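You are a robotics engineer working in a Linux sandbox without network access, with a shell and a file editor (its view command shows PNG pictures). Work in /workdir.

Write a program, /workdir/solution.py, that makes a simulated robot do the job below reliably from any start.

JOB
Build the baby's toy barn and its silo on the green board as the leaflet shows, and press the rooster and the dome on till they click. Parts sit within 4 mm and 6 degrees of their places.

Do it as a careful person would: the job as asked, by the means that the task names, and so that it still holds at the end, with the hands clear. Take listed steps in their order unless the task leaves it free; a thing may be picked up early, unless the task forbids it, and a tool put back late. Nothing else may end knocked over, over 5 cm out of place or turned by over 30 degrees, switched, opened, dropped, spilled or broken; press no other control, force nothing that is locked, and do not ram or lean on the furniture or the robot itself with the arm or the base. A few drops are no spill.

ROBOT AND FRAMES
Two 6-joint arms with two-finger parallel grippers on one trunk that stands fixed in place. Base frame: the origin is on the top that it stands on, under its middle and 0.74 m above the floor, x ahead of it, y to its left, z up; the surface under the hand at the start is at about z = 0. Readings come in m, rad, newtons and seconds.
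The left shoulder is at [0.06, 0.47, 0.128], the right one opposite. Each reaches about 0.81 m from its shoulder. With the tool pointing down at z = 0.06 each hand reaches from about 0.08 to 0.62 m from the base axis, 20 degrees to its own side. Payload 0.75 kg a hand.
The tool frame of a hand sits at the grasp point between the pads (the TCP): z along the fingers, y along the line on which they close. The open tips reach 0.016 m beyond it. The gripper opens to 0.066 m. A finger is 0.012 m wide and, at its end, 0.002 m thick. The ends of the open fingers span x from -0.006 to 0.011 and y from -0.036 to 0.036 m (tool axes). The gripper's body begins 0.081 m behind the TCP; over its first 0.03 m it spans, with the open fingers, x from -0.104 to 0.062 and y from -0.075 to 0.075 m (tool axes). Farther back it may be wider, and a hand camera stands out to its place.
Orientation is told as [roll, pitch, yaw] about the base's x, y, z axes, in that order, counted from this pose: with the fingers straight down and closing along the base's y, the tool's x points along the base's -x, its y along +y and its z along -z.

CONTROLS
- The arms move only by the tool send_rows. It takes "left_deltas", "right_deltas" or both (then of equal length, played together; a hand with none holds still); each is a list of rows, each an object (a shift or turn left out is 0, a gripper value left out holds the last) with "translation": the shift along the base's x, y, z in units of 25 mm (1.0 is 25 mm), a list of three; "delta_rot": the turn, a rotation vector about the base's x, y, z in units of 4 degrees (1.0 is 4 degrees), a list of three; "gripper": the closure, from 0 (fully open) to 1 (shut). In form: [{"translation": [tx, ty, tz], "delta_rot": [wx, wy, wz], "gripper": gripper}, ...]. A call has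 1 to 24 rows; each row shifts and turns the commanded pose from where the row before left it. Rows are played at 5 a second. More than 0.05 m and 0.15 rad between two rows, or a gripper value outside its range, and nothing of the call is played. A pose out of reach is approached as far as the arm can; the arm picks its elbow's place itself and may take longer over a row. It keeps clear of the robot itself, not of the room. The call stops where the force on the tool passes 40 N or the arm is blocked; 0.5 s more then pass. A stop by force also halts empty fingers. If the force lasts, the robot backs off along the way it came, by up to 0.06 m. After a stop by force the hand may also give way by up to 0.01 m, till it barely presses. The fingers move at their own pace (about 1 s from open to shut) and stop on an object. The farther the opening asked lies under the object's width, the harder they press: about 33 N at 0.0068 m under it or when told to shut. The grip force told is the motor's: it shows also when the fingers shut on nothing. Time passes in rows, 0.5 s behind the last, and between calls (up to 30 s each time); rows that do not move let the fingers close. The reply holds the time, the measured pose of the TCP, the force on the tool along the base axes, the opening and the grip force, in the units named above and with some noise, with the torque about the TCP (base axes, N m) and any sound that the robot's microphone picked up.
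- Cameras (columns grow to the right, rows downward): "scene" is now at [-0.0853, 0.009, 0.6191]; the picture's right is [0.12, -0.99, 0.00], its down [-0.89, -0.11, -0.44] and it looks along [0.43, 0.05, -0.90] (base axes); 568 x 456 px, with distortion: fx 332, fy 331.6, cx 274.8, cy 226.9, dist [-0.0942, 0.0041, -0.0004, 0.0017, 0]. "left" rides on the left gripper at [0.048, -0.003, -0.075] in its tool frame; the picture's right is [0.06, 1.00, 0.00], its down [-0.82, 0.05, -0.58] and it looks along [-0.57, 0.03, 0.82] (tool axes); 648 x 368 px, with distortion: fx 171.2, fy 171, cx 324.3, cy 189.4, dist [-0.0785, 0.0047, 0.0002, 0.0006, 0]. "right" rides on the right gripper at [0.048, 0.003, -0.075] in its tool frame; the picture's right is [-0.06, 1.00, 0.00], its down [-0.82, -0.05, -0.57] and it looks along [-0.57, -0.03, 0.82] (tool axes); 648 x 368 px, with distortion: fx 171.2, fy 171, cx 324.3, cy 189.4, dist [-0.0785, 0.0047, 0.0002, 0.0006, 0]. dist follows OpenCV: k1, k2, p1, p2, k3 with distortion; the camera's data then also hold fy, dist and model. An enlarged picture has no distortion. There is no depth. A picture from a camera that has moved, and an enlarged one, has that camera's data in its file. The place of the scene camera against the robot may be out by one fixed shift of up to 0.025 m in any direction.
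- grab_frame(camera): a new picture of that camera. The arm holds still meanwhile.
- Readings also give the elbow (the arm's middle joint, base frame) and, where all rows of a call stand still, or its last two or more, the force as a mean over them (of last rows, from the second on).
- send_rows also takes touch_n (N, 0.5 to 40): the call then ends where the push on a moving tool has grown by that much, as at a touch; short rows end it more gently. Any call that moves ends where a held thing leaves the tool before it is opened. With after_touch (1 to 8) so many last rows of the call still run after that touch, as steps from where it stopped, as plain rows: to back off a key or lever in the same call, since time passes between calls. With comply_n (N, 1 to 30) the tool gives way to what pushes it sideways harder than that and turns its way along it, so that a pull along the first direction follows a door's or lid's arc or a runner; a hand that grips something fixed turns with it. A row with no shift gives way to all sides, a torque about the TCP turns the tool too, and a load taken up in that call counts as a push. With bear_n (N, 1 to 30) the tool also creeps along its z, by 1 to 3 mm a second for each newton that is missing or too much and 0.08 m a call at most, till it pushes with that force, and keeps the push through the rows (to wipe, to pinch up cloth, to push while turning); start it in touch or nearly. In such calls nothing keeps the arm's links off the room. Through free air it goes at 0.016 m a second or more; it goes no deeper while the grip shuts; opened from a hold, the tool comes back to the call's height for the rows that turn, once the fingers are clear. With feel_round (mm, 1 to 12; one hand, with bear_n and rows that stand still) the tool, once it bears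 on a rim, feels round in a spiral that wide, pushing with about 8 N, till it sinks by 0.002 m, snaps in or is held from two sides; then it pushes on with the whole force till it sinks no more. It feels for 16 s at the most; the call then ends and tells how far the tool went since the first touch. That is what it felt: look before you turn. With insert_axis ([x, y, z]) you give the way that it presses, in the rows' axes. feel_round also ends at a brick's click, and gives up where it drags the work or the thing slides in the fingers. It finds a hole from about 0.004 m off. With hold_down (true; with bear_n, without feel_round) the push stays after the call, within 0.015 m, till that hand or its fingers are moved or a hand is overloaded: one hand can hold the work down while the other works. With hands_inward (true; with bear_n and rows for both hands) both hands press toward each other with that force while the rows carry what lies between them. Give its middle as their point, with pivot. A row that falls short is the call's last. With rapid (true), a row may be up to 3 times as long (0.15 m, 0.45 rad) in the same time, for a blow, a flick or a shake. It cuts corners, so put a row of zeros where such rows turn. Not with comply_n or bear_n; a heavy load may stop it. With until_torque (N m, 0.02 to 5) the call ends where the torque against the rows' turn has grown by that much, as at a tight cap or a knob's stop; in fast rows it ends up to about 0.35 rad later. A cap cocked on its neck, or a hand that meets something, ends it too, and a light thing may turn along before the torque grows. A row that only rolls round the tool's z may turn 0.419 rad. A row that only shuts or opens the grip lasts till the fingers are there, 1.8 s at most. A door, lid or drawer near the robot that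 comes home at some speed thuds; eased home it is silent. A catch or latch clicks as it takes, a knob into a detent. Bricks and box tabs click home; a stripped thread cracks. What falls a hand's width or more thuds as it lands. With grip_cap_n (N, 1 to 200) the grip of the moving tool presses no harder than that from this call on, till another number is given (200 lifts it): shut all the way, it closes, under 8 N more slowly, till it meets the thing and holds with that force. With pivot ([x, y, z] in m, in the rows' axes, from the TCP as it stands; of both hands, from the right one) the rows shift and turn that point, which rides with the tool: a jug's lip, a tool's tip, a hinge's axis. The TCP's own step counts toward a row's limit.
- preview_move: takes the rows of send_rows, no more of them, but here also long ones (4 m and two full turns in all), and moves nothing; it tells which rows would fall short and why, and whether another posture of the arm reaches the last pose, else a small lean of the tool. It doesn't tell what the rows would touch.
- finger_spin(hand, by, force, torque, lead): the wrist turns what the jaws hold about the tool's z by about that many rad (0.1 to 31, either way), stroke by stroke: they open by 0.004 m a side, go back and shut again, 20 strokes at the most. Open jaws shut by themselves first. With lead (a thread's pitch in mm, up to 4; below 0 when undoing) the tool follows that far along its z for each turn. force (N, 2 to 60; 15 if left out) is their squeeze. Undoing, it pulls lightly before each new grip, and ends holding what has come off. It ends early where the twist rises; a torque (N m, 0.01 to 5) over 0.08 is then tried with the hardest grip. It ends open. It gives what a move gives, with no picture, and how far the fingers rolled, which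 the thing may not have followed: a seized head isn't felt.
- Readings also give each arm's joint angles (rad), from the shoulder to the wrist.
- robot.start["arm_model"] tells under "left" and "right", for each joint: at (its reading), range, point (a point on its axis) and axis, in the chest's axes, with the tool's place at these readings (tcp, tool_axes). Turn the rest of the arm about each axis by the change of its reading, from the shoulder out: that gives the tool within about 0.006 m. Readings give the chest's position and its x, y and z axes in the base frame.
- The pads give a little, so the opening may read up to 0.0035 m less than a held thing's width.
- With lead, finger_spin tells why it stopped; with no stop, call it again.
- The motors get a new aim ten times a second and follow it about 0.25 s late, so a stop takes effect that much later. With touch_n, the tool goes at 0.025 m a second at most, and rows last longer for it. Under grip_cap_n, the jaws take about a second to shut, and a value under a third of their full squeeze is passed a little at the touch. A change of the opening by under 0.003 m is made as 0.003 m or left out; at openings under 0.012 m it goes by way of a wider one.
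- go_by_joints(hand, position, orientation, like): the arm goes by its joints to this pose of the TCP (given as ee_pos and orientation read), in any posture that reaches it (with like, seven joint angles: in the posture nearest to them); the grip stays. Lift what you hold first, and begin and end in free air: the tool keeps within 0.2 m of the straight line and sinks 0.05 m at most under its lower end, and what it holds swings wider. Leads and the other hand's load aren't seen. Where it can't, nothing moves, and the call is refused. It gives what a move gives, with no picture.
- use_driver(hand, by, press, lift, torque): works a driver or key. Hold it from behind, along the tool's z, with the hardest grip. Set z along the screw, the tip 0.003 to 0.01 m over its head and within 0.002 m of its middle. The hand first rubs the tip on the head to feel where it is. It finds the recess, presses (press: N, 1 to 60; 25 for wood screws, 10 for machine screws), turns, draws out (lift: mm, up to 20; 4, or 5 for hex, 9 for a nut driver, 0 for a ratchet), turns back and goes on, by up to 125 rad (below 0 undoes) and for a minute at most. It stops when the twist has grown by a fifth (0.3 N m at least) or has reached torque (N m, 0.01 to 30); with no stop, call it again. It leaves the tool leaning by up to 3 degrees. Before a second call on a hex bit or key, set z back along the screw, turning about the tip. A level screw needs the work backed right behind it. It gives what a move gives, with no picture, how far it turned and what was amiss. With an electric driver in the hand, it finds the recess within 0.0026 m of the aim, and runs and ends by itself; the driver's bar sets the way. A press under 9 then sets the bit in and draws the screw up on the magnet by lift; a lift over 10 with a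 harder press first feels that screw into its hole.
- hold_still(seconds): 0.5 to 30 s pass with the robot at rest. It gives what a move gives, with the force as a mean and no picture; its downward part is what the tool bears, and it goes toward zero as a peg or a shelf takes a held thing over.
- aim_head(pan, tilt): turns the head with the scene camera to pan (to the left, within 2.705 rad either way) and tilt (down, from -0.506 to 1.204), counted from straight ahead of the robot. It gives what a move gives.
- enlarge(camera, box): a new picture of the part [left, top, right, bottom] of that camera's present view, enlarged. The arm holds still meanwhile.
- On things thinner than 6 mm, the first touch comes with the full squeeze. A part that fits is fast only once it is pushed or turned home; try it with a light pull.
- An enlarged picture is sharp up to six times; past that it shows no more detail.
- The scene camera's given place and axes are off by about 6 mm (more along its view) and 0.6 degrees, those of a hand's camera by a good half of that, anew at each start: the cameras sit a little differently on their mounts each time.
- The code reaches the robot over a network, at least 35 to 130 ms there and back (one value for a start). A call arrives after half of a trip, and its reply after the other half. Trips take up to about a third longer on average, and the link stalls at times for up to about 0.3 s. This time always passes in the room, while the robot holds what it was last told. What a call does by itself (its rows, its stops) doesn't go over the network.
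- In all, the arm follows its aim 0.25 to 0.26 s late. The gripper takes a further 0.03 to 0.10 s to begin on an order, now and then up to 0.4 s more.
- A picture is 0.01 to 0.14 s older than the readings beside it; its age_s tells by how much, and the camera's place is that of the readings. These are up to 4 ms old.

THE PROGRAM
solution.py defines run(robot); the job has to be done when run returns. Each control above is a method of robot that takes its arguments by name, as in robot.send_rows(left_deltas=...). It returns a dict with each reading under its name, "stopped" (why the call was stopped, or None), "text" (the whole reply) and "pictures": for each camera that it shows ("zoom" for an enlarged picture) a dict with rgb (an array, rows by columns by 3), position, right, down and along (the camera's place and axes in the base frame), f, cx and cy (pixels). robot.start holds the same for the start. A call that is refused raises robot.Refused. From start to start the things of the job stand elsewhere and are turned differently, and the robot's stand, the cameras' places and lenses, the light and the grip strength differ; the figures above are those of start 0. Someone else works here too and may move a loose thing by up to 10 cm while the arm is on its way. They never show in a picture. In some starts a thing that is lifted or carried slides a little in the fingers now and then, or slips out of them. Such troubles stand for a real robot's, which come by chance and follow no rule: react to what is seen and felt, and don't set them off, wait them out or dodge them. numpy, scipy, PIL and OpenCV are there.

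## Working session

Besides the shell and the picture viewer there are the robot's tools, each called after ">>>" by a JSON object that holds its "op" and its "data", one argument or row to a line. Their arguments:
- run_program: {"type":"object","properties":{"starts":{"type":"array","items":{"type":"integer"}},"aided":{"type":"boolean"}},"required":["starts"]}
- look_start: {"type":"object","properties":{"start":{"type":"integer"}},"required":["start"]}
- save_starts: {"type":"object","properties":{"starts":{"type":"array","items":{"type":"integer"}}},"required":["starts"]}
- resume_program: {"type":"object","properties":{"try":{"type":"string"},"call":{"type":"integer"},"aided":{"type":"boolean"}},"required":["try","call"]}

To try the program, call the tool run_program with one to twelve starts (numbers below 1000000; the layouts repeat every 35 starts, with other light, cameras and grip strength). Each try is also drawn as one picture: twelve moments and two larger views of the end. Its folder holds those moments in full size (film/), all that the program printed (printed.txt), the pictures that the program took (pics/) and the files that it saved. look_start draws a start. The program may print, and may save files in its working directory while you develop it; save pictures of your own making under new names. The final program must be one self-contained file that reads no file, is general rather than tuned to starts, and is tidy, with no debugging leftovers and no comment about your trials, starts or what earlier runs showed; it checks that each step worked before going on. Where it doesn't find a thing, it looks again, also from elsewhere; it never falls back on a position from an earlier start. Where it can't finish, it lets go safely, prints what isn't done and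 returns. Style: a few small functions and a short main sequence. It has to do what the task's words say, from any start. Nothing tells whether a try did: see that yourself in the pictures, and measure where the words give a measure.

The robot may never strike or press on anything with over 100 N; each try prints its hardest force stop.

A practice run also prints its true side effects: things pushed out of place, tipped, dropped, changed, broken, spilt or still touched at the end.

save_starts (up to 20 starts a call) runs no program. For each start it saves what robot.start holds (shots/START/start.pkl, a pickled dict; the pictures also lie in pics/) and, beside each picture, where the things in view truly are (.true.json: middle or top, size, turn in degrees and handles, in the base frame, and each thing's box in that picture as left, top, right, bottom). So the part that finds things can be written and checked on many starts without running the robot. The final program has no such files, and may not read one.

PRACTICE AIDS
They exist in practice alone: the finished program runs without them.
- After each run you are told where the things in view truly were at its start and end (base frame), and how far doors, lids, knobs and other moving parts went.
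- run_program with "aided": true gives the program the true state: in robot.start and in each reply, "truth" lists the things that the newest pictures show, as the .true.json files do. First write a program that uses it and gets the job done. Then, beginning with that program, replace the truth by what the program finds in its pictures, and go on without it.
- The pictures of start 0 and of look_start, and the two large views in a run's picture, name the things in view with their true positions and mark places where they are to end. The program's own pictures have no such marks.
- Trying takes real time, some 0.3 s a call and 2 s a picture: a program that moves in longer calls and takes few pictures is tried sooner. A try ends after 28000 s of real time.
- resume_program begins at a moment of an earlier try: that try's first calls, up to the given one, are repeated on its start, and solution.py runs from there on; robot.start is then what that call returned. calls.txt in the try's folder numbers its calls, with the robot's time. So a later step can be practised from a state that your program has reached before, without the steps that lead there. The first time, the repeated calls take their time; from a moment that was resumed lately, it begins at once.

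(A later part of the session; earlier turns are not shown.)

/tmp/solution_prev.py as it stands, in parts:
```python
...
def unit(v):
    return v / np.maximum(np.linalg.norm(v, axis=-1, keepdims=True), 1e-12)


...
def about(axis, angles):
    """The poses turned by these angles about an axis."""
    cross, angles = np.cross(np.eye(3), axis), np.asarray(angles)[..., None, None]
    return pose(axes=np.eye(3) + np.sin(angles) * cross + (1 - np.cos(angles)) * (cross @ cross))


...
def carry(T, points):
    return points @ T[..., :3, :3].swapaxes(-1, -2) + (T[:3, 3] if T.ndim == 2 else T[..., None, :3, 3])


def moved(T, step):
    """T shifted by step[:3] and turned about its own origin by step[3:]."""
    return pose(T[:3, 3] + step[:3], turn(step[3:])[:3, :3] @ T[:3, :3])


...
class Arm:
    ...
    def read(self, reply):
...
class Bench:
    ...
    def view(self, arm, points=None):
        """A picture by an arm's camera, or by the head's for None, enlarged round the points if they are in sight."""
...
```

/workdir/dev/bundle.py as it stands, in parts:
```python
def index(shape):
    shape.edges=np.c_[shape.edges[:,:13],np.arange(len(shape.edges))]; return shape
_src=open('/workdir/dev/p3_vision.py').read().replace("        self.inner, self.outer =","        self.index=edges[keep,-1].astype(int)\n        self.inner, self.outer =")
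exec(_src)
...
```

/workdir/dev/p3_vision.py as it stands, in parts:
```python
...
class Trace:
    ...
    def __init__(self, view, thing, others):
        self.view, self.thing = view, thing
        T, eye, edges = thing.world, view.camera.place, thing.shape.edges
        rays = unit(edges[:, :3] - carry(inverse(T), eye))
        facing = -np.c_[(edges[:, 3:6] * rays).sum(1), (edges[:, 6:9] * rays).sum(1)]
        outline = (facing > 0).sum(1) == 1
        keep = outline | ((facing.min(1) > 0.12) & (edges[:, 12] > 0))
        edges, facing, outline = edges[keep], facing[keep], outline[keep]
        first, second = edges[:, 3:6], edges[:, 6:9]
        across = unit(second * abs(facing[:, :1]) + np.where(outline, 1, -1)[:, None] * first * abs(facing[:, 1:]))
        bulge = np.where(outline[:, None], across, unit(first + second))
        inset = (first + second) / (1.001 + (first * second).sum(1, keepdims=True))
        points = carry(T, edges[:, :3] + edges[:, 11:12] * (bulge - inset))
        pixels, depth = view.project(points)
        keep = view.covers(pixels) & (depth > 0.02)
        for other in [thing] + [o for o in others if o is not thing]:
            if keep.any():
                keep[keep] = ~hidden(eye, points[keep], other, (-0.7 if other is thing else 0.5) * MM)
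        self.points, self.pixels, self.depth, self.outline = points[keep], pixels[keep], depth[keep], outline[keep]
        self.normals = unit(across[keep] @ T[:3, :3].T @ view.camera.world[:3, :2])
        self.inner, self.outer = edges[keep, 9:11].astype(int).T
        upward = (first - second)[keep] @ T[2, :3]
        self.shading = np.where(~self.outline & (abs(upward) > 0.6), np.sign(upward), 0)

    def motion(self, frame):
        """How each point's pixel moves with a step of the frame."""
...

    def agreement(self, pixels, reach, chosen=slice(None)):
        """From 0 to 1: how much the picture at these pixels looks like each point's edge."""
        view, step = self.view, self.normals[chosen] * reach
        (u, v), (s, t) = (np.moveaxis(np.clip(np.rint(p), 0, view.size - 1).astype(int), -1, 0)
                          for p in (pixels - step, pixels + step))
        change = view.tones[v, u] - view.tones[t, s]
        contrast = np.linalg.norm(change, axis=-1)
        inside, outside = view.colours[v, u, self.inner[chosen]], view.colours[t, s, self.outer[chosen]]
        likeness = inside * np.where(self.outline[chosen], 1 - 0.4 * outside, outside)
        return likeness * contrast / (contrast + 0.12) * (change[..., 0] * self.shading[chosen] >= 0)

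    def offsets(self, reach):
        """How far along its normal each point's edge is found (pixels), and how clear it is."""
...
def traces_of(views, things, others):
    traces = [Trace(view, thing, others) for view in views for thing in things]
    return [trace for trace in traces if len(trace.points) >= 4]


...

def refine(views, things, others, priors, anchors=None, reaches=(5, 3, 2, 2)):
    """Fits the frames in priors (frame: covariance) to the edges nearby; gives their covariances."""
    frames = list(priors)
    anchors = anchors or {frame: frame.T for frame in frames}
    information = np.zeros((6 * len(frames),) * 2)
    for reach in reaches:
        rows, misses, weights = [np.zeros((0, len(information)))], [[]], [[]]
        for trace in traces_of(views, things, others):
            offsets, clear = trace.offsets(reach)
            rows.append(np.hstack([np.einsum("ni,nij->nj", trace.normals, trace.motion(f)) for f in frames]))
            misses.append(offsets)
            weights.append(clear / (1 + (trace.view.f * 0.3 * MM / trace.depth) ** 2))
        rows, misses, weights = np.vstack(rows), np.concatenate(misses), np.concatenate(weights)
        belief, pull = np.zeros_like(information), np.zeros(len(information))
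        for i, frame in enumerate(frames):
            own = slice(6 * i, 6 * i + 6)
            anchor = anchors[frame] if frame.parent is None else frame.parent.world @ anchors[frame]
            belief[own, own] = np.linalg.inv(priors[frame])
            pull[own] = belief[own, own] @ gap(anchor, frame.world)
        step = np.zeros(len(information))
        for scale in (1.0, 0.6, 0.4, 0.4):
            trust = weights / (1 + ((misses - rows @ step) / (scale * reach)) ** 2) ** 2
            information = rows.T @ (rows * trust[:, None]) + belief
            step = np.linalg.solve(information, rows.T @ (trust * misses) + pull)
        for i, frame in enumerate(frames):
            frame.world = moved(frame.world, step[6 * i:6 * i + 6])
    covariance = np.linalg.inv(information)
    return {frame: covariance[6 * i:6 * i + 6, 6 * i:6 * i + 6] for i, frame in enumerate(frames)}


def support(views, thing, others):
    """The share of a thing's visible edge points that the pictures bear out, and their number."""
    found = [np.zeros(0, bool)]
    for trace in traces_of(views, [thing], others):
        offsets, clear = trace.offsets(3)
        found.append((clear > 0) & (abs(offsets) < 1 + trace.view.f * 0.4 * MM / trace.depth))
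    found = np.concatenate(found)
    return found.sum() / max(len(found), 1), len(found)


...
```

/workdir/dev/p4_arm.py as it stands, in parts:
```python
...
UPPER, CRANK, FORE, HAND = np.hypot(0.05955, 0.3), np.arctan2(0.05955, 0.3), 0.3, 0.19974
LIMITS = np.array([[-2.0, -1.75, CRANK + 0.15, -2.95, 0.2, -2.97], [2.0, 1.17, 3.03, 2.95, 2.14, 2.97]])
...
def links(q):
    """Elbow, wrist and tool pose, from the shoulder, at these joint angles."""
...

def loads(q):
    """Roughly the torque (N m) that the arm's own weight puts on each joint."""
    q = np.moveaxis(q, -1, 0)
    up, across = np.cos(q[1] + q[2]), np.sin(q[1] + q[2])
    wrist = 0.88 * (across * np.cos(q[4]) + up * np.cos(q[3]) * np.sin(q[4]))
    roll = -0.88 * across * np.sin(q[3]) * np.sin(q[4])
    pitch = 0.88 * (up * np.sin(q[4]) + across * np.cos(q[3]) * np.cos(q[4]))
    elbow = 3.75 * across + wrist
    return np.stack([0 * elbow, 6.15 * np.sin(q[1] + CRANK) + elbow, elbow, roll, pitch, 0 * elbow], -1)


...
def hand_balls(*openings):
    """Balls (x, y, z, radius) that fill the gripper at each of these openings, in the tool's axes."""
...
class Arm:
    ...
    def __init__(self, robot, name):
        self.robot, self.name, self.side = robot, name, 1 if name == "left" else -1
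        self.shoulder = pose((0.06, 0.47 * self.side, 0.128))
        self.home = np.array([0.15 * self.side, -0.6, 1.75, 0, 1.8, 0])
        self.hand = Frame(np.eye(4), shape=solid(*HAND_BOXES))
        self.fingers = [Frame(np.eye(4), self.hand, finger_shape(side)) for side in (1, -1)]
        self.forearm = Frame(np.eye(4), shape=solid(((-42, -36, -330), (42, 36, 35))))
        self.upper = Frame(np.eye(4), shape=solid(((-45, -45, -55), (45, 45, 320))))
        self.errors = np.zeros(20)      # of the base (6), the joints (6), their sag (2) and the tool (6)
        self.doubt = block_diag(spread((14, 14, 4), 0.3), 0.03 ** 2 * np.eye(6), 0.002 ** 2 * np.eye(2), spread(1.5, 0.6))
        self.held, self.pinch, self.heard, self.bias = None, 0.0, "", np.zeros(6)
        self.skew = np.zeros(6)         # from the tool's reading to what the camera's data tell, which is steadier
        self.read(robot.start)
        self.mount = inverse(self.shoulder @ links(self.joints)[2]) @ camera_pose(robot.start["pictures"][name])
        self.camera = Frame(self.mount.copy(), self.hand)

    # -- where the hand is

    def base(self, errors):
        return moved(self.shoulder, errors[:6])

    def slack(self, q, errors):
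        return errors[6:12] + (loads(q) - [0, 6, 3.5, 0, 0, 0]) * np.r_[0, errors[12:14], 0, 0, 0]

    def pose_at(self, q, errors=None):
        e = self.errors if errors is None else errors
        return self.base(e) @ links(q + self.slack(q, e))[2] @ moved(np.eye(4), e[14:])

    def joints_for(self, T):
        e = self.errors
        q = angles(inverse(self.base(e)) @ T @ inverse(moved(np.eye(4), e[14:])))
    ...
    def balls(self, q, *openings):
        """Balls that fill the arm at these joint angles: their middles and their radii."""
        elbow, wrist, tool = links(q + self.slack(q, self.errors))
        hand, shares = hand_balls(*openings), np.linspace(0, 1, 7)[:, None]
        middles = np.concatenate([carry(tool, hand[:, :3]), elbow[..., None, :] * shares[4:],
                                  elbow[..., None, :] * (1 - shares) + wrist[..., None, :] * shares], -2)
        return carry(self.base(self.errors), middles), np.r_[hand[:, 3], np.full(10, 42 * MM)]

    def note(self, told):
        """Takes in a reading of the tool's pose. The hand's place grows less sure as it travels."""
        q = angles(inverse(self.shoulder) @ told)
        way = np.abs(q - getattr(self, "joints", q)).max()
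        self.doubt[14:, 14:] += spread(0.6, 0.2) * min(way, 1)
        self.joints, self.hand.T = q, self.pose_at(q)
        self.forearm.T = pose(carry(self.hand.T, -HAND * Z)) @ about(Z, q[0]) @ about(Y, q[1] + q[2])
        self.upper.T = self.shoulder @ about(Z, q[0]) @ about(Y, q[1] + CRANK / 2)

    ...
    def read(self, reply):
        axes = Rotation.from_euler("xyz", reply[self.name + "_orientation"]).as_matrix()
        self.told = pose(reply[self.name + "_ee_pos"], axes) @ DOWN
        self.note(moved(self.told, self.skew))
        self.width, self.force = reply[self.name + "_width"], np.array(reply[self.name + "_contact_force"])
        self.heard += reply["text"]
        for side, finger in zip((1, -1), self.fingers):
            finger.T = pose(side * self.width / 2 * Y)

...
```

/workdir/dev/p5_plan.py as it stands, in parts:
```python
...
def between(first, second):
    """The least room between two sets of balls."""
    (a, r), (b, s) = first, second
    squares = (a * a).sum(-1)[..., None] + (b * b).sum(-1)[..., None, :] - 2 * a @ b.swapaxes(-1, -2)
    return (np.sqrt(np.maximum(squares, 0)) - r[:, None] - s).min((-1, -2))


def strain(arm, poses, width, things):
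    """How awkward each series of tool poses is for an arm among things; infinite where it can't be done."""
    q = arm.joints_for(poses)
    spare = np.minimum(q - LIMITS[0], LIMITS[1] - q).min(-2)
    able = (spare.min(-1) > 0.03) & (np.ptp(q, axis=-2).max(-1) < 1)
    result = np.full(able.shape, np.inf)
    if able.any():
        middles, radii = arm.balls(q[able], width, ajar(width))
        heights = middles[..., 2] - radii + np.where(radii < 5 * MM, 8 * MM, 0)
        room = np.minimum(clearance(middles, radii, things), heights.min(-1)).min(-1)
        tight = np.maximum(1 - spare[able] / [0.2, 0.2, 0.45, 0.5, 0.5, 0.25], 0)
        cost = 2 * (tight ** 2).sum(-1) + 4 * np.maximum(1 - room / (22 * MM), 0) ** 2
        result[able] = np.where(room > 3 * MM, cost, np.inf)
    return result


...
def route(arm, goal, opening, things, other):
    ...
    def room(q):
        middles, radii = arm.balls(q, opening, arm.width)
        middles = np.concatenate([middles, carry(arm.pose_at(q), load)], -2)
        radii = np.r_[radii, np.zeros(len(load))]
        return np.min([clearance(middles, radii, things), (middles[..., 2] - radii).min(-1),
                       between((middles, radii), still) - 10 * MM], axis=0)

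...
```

View /workdir/view/a.jpg

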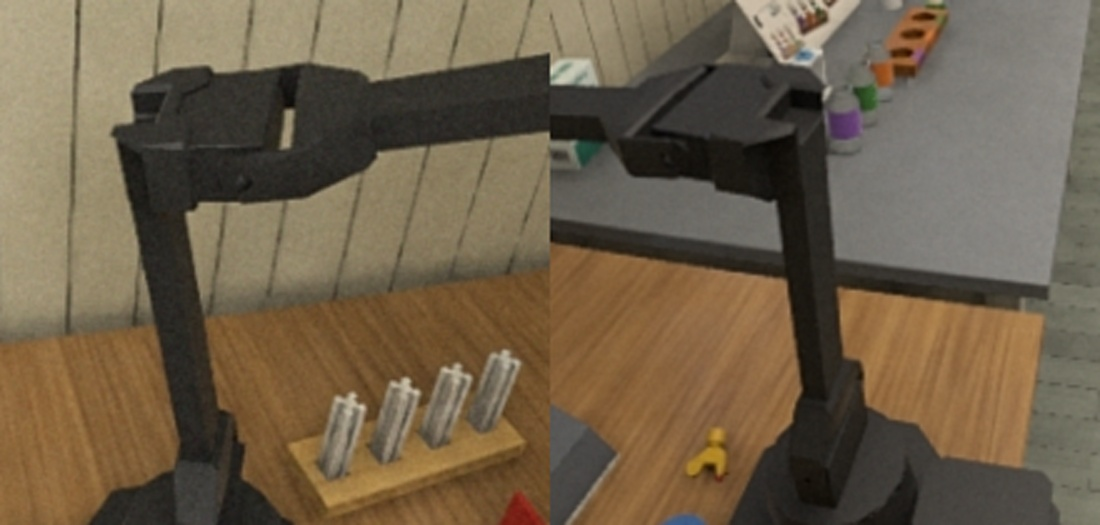

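```bash
cd /workdir; cp -r dev dev_bak2; python3 - <<'E'
import re
def sub(path,old,new,count=1):
    s=open(path).read(); assert s.count(old)>=1,(path,old); assert count!=1 or s.count(old)==1,(path,old,s.count(old)); open(path,'w').write(s.replace(old,new))

# ---- vision: per-trace nuisance errors
s=open('dev/p3_vision.py').read()
a,b=s.index('def refine('),s.index('def support(')
s=s[:a]+'''def refine(views, things, others, priors, anchors=None, reaches=(5, 3, 2, 2)):
    """Fits the frames in priors (frame: covariance) to the edges nearby; gives their covariances."""
    anchors = anchors or {frame: frame.T for frame in priors}
    for reach in reaches:
        traces = traces_of(views, things, others)
        if not traces:
            return priors
        misses, clear = np.hstack([trace.offsets(reach) for trace in traces])
        weights = clear / (1 + np.hstack([0.3 * trace.scale for trace in traces]) ** 2)
        rows = np.vstack([np.hstack([np.einsum("ni,nij->nj", t.normals, t.motion(f)) for f in priors]) for t in traces])
        rows = np.hstack([rows, block_diag(*[trace.flaws() for trace in traces])])
        belief = block_diag(*map(np.linalg.inv, priors.values()), np.eye(3 * len(traces)))
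        pulls = [gap(anchors[f] if f.parent is None else f.parent.world @ anchors[f], f.world) for f in priors]
        pull, step = belief @ np.hstack(pulls + [np.zeros(3 * len(traces))]), np.zeros(len(belief))
        for scale in (1.0, 0.6, 0.4, 0.4):
            trust = weights / (1 + ((misses - rows @ step) / (scale * reach)) ** 2) ** 2
            information = rows.T @ (rows * trust[:, None]) + belief
            step = np.linalg.solve(information, rows.T @ (trust * misses) + pull)
        for i, frame in enumerate(priors):
            frame.world = moved(frame.world, step[6 * i:6 * i + 6])
    covariance = np.linalg.inv(information)
    return {frame: covariance[6 * i:6 * i + 6, 6 * i:6 * i + 6] for i, frame in enumerate(priors)}


'''+s[b:]
open('dev/p3_vision.py','w').write(s)
sub('dev/p3_vision.py','''        self.normals = unit(across''','''        self.scale = view.f * MM / self.depth       # pixels to the millimetre
        self.normals = unit(across''')
sub('dev/p3_vision.py','''    def agreement(self''','''    def flaws(self):
        """The errors (pixels) that all points may share: a shift of the picture, and a swelling of the outline."""
        return np.c_[0.2 * self.normals, self.outline * np.hypot(0.35, 0.1 * self.scale)]

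    def agreement(self''')
sub('dev/p3_vision.py','1 + trace.view.f * 0.4 * MM / trace.depth','1 + 0.4 * trace.scale')
E
python3 dev/rp.py 018_start2 L120 L121 L122 L125 L148 L162; python3 dev/rp.py 018_start0 L093 L095 L096 L099 L100 L101 L102
```

```text
L120 hand [-0.   0.3  0.3 -0.   0.1  0.1] rooster[ 0.1 -0.1  0.1  0.1 -0.2 -0.1]0.68/267
L121 hand [-0.4  0.1 -0.7  0.  -0.1 -0.1] rooster[-2.   0.2  1.7 -0.1 -1.3  0.2]0.71/251
L122 hand [-0.3  0.8  0.5 -0.   0.  -0. ] board[-0.2 -0.2 -0.  -0.  -0.   0. ]0.86/338 rooster[-2.3 -0.2  4.   0.1 -2.4 -0.1]0.47/163
L125 hand [ 0.4  0.  -0.3  0.1  0.1  0.1] board[-0. -0.  0. -0. -0. -0.]0.81/57 rooster[-0.2 -0.1  0.3  0.  -0.2 -0.1]0.58/161 roof[-0.  -0.   0.  -0.1  0.   0.1]0.91/476
L148 hand [ 0.4  0.1 -0.9 -0.2  0.1  0. ] board[-0.  -0.1  0.  -0.  -0.  -0.1]0.85/338 rooster[-3.2  0.   6.4 -0.  -5.8  0. ]0.55/165
L162 hand [-0.  -0.4 -0.7 -0.1  0.2 -0.1] board[-0.1  0.   0.   0.  -0.  -0. ]0.83/339 rooster[-1.1 -0.2  3.9  0.3 -2.7 -0.1]0.44/221
L093 hand [-0.1  1.  -0.1 -0.1  0.2  0. ] board[-0.1 -0.1  0.   0.  -0.  -0.1]0.91/275 door wall[-2.1  0.2  1.3 -0.1 -1.   0.1]0.79/173
L095 hand [ 0.1  0.1  0.4  0.  -0.1  0. ] board[ 0.  -0.1  0.   0.   0.  -0.1]0.84/179 door wall[-1.5  0.   0.2 -0.  -0.8 -0. ]0.64/228 post[-0.2 -0.1 -0.  -0.   0.1 -0.3]0.91/223 post[ 0.  -0.2  0.   0.3  0.   0.1]0.41/17
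L096 hand [-0.   0.2 -0.3 -0.   0.1 -0. ] board[-0.2 -0.1  0.1  0.  -0.1 -0. ]0.87/171 door wall[-1.9 -0.1  0.5  0.  -0.9 -0. ]0.69/230 post[-0.  -0.   0.  -0.1 -0.6  0. ]0.83/235 post[ 0.  -0.1  0.   0.1  0.   0.1]0.71/7
L099 hand [ 0.1  0.  -0.6 -0.1  0.1 -0. ] board[-1.1 -0.3  0.1 -0.  -0.2 -0. ]0.74/149 door wall[ 0.7  0.1 -0.   0.   0.6  0.2]0.79/147 post[ 0.  -0.  -0.   0.1  0.1 -0. ]0.76/257 post[ 0.1 -0.   0.   0.   0.7  0. ]0.75/16
L100 hand [ 0.1 -0.4  0.2  0.1  0.1  0. ] board[-1.1 -0.2 -0.1  0.  -0.1  0. ]0.84/115 door wall[ 2.5  0.  -1.   0.   0.9 -0. ]0.73/153 post[ 0.  -0.  -0.  -0.   0.2 -0.1]0.74/248 post[ 0.1  0.   0.  -0.   0.7 -0. ]0.82/22
L101 hand [ 0.3 -0.1  0.1 -0.1 -0.1  0.1] board[ 1.1  0.  -0.1  0.  -0.1 -0.1]0.80/118 door wall[-0.4 -0.  -0.4  0.  -0.3  0.2]0.74/150 post[ 0.  -0.1  0.   0.1  0.2 -0.2]0.70/237 post[ 0.   0.   0.  -0.2  0.   0. ]0.86/28
L102 hand [-1.3  0.1  0.2  0.1 -0.2  0.3] board[ 1.8  0.6 -0.3  0.1  0.2  0. ]0.79/214 door wall[-0.1 -0.1 -0.1  0.1 -0.2  0.1]0.51/245
```

```bash
cd /workdir; cat > /tmp/ed.py <<'E'
def sub(path,old,new):
    s=open('/workdir/dev/'+path).read(); assert s.count(old)==1,(path,old,s.count(old)); open('/workdir/dev/'+path,'w').write(s.replace(old,new))
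def swap(path,start,end,new):
    s=open('/workdir/dev/'+path).read(); assert s.count(start)==1,(path,start,s.count(start)); a=s.index(start); b=s.index(end,a+1) if end else len(s)
    open('/workdir/dev/'+path,'w').write(s[:a]+new+s[b:])
E
python3 - <<'E'
exec(open('/tmp/ed.py').read())
# ---- arm
sub('p4_arm.py','''def loads(q):''','''def leeway(q):
    """How far each joint is from its stops, and the wrist from the waist's axis, in shares of what is ample."""
    reach = UPPER * np.sin(q[..., 1:2] + CRANK) + FORE * np.sin(q[..., 1:2] + q[..., 2:3])
    joints = (np.minimum(q - LIMITS[0], LIMITS[1] - q) - 0.03) / [0.2, 0.2, 0.45, 0.5, 0.5, 0.25]
    return np.concatenate([joints, (reach - 0.08) / 0.06], -1)


def loads(q):''')
sub('p4_arm.py','np.array([0.15 * self.side, -0.6, 1.75, 0, 1.8, 0])','np.array([0, -0.6, 1.75, 0, 1.8, 0])')
swap('p4_arm.py','        elbow, wrist, tool = links(q + self.slack','    def note(self','''        q = q + self.slack(q, self.errors)
        elbow, wrist, tool = links(q)
        corner = FORE * (about(Z, q[..., 0]) @ about(Y, q[..., 1]))[..., None, :3, 2]
        hand, shares = hand_balls(*openings), np.linspace(0, 1, 7)[:, None]
        middles = np.concatenate([carry(tool, hand[:, :3]), corner * shares[3:],
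                                  elbow[..., None, :] * (1 - shares) + wrist[..., None, :] * shares], -2)
        return carry(self.base(self.errors), middles), np.r_[hand[:, 3], np.array([25, 25, 42, 48, 55] + [42] * 6) * MM]

''')
sub('p4_arm.py','''        self.heard += reply["text"]
''','''        self.clicked |= any(line.startswith("heard") and ("snap" in line or "click" in line)
                            for line in reply["text"].splitlines())
''')
sub('p4_arm.py','self.held, self.pinch, self.heard, self.bias = None, 0.0, "", np.zeros(6)','self.held, self.pinch, self.clicked, self.bias = None, 0.0, False, np.zeros(6)')
sub('p4_arm.py','''    # -- where the hand is

''','''    # -- where the hand is

    @property
    def away(self):
        return abs(self.joints - self.home).max() > 0.1

''')
# ---- plan
swap('p5_plan.py','    spare = np.minimum(q - LIMITS','    result = ','''    spare = leeway(q).min(-2)
    able = (spare.min(-1) > 0) & (np.ptp(q, axis=-2).max(-1) < 1)
''')
sub('p5_plan.py','''        tight = np.maximum(1 - spare[able] / [0.2, 0.2, 0.45, 0.5, 0.5, 0.25], 0)
        cost = 2 * (tight ** 2).sum(-1) +''','''        cost = 2 * (np.maximum(1 - spare[able], 0) ** 2).sum(-1) +''')
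sub('p5_plan.py','''                       between((middles, radii), still) - 10 * MM], axis=0)''','''                       between((middles, radii), still) - 10 * MM, (leeway(q)[..., 6] + 0.5) * 0.06], axis=0)''')
E
grep -n "heard\|snap" runs/018_start0/log.txt | head; grep -n -i "heard" -r runs/016_start29/printed.txt | head -3
```

```text
298:  SOUND c532 heard: snap
387:  SOUND c699 heard: snap
39:  SOUND heard: snap
```

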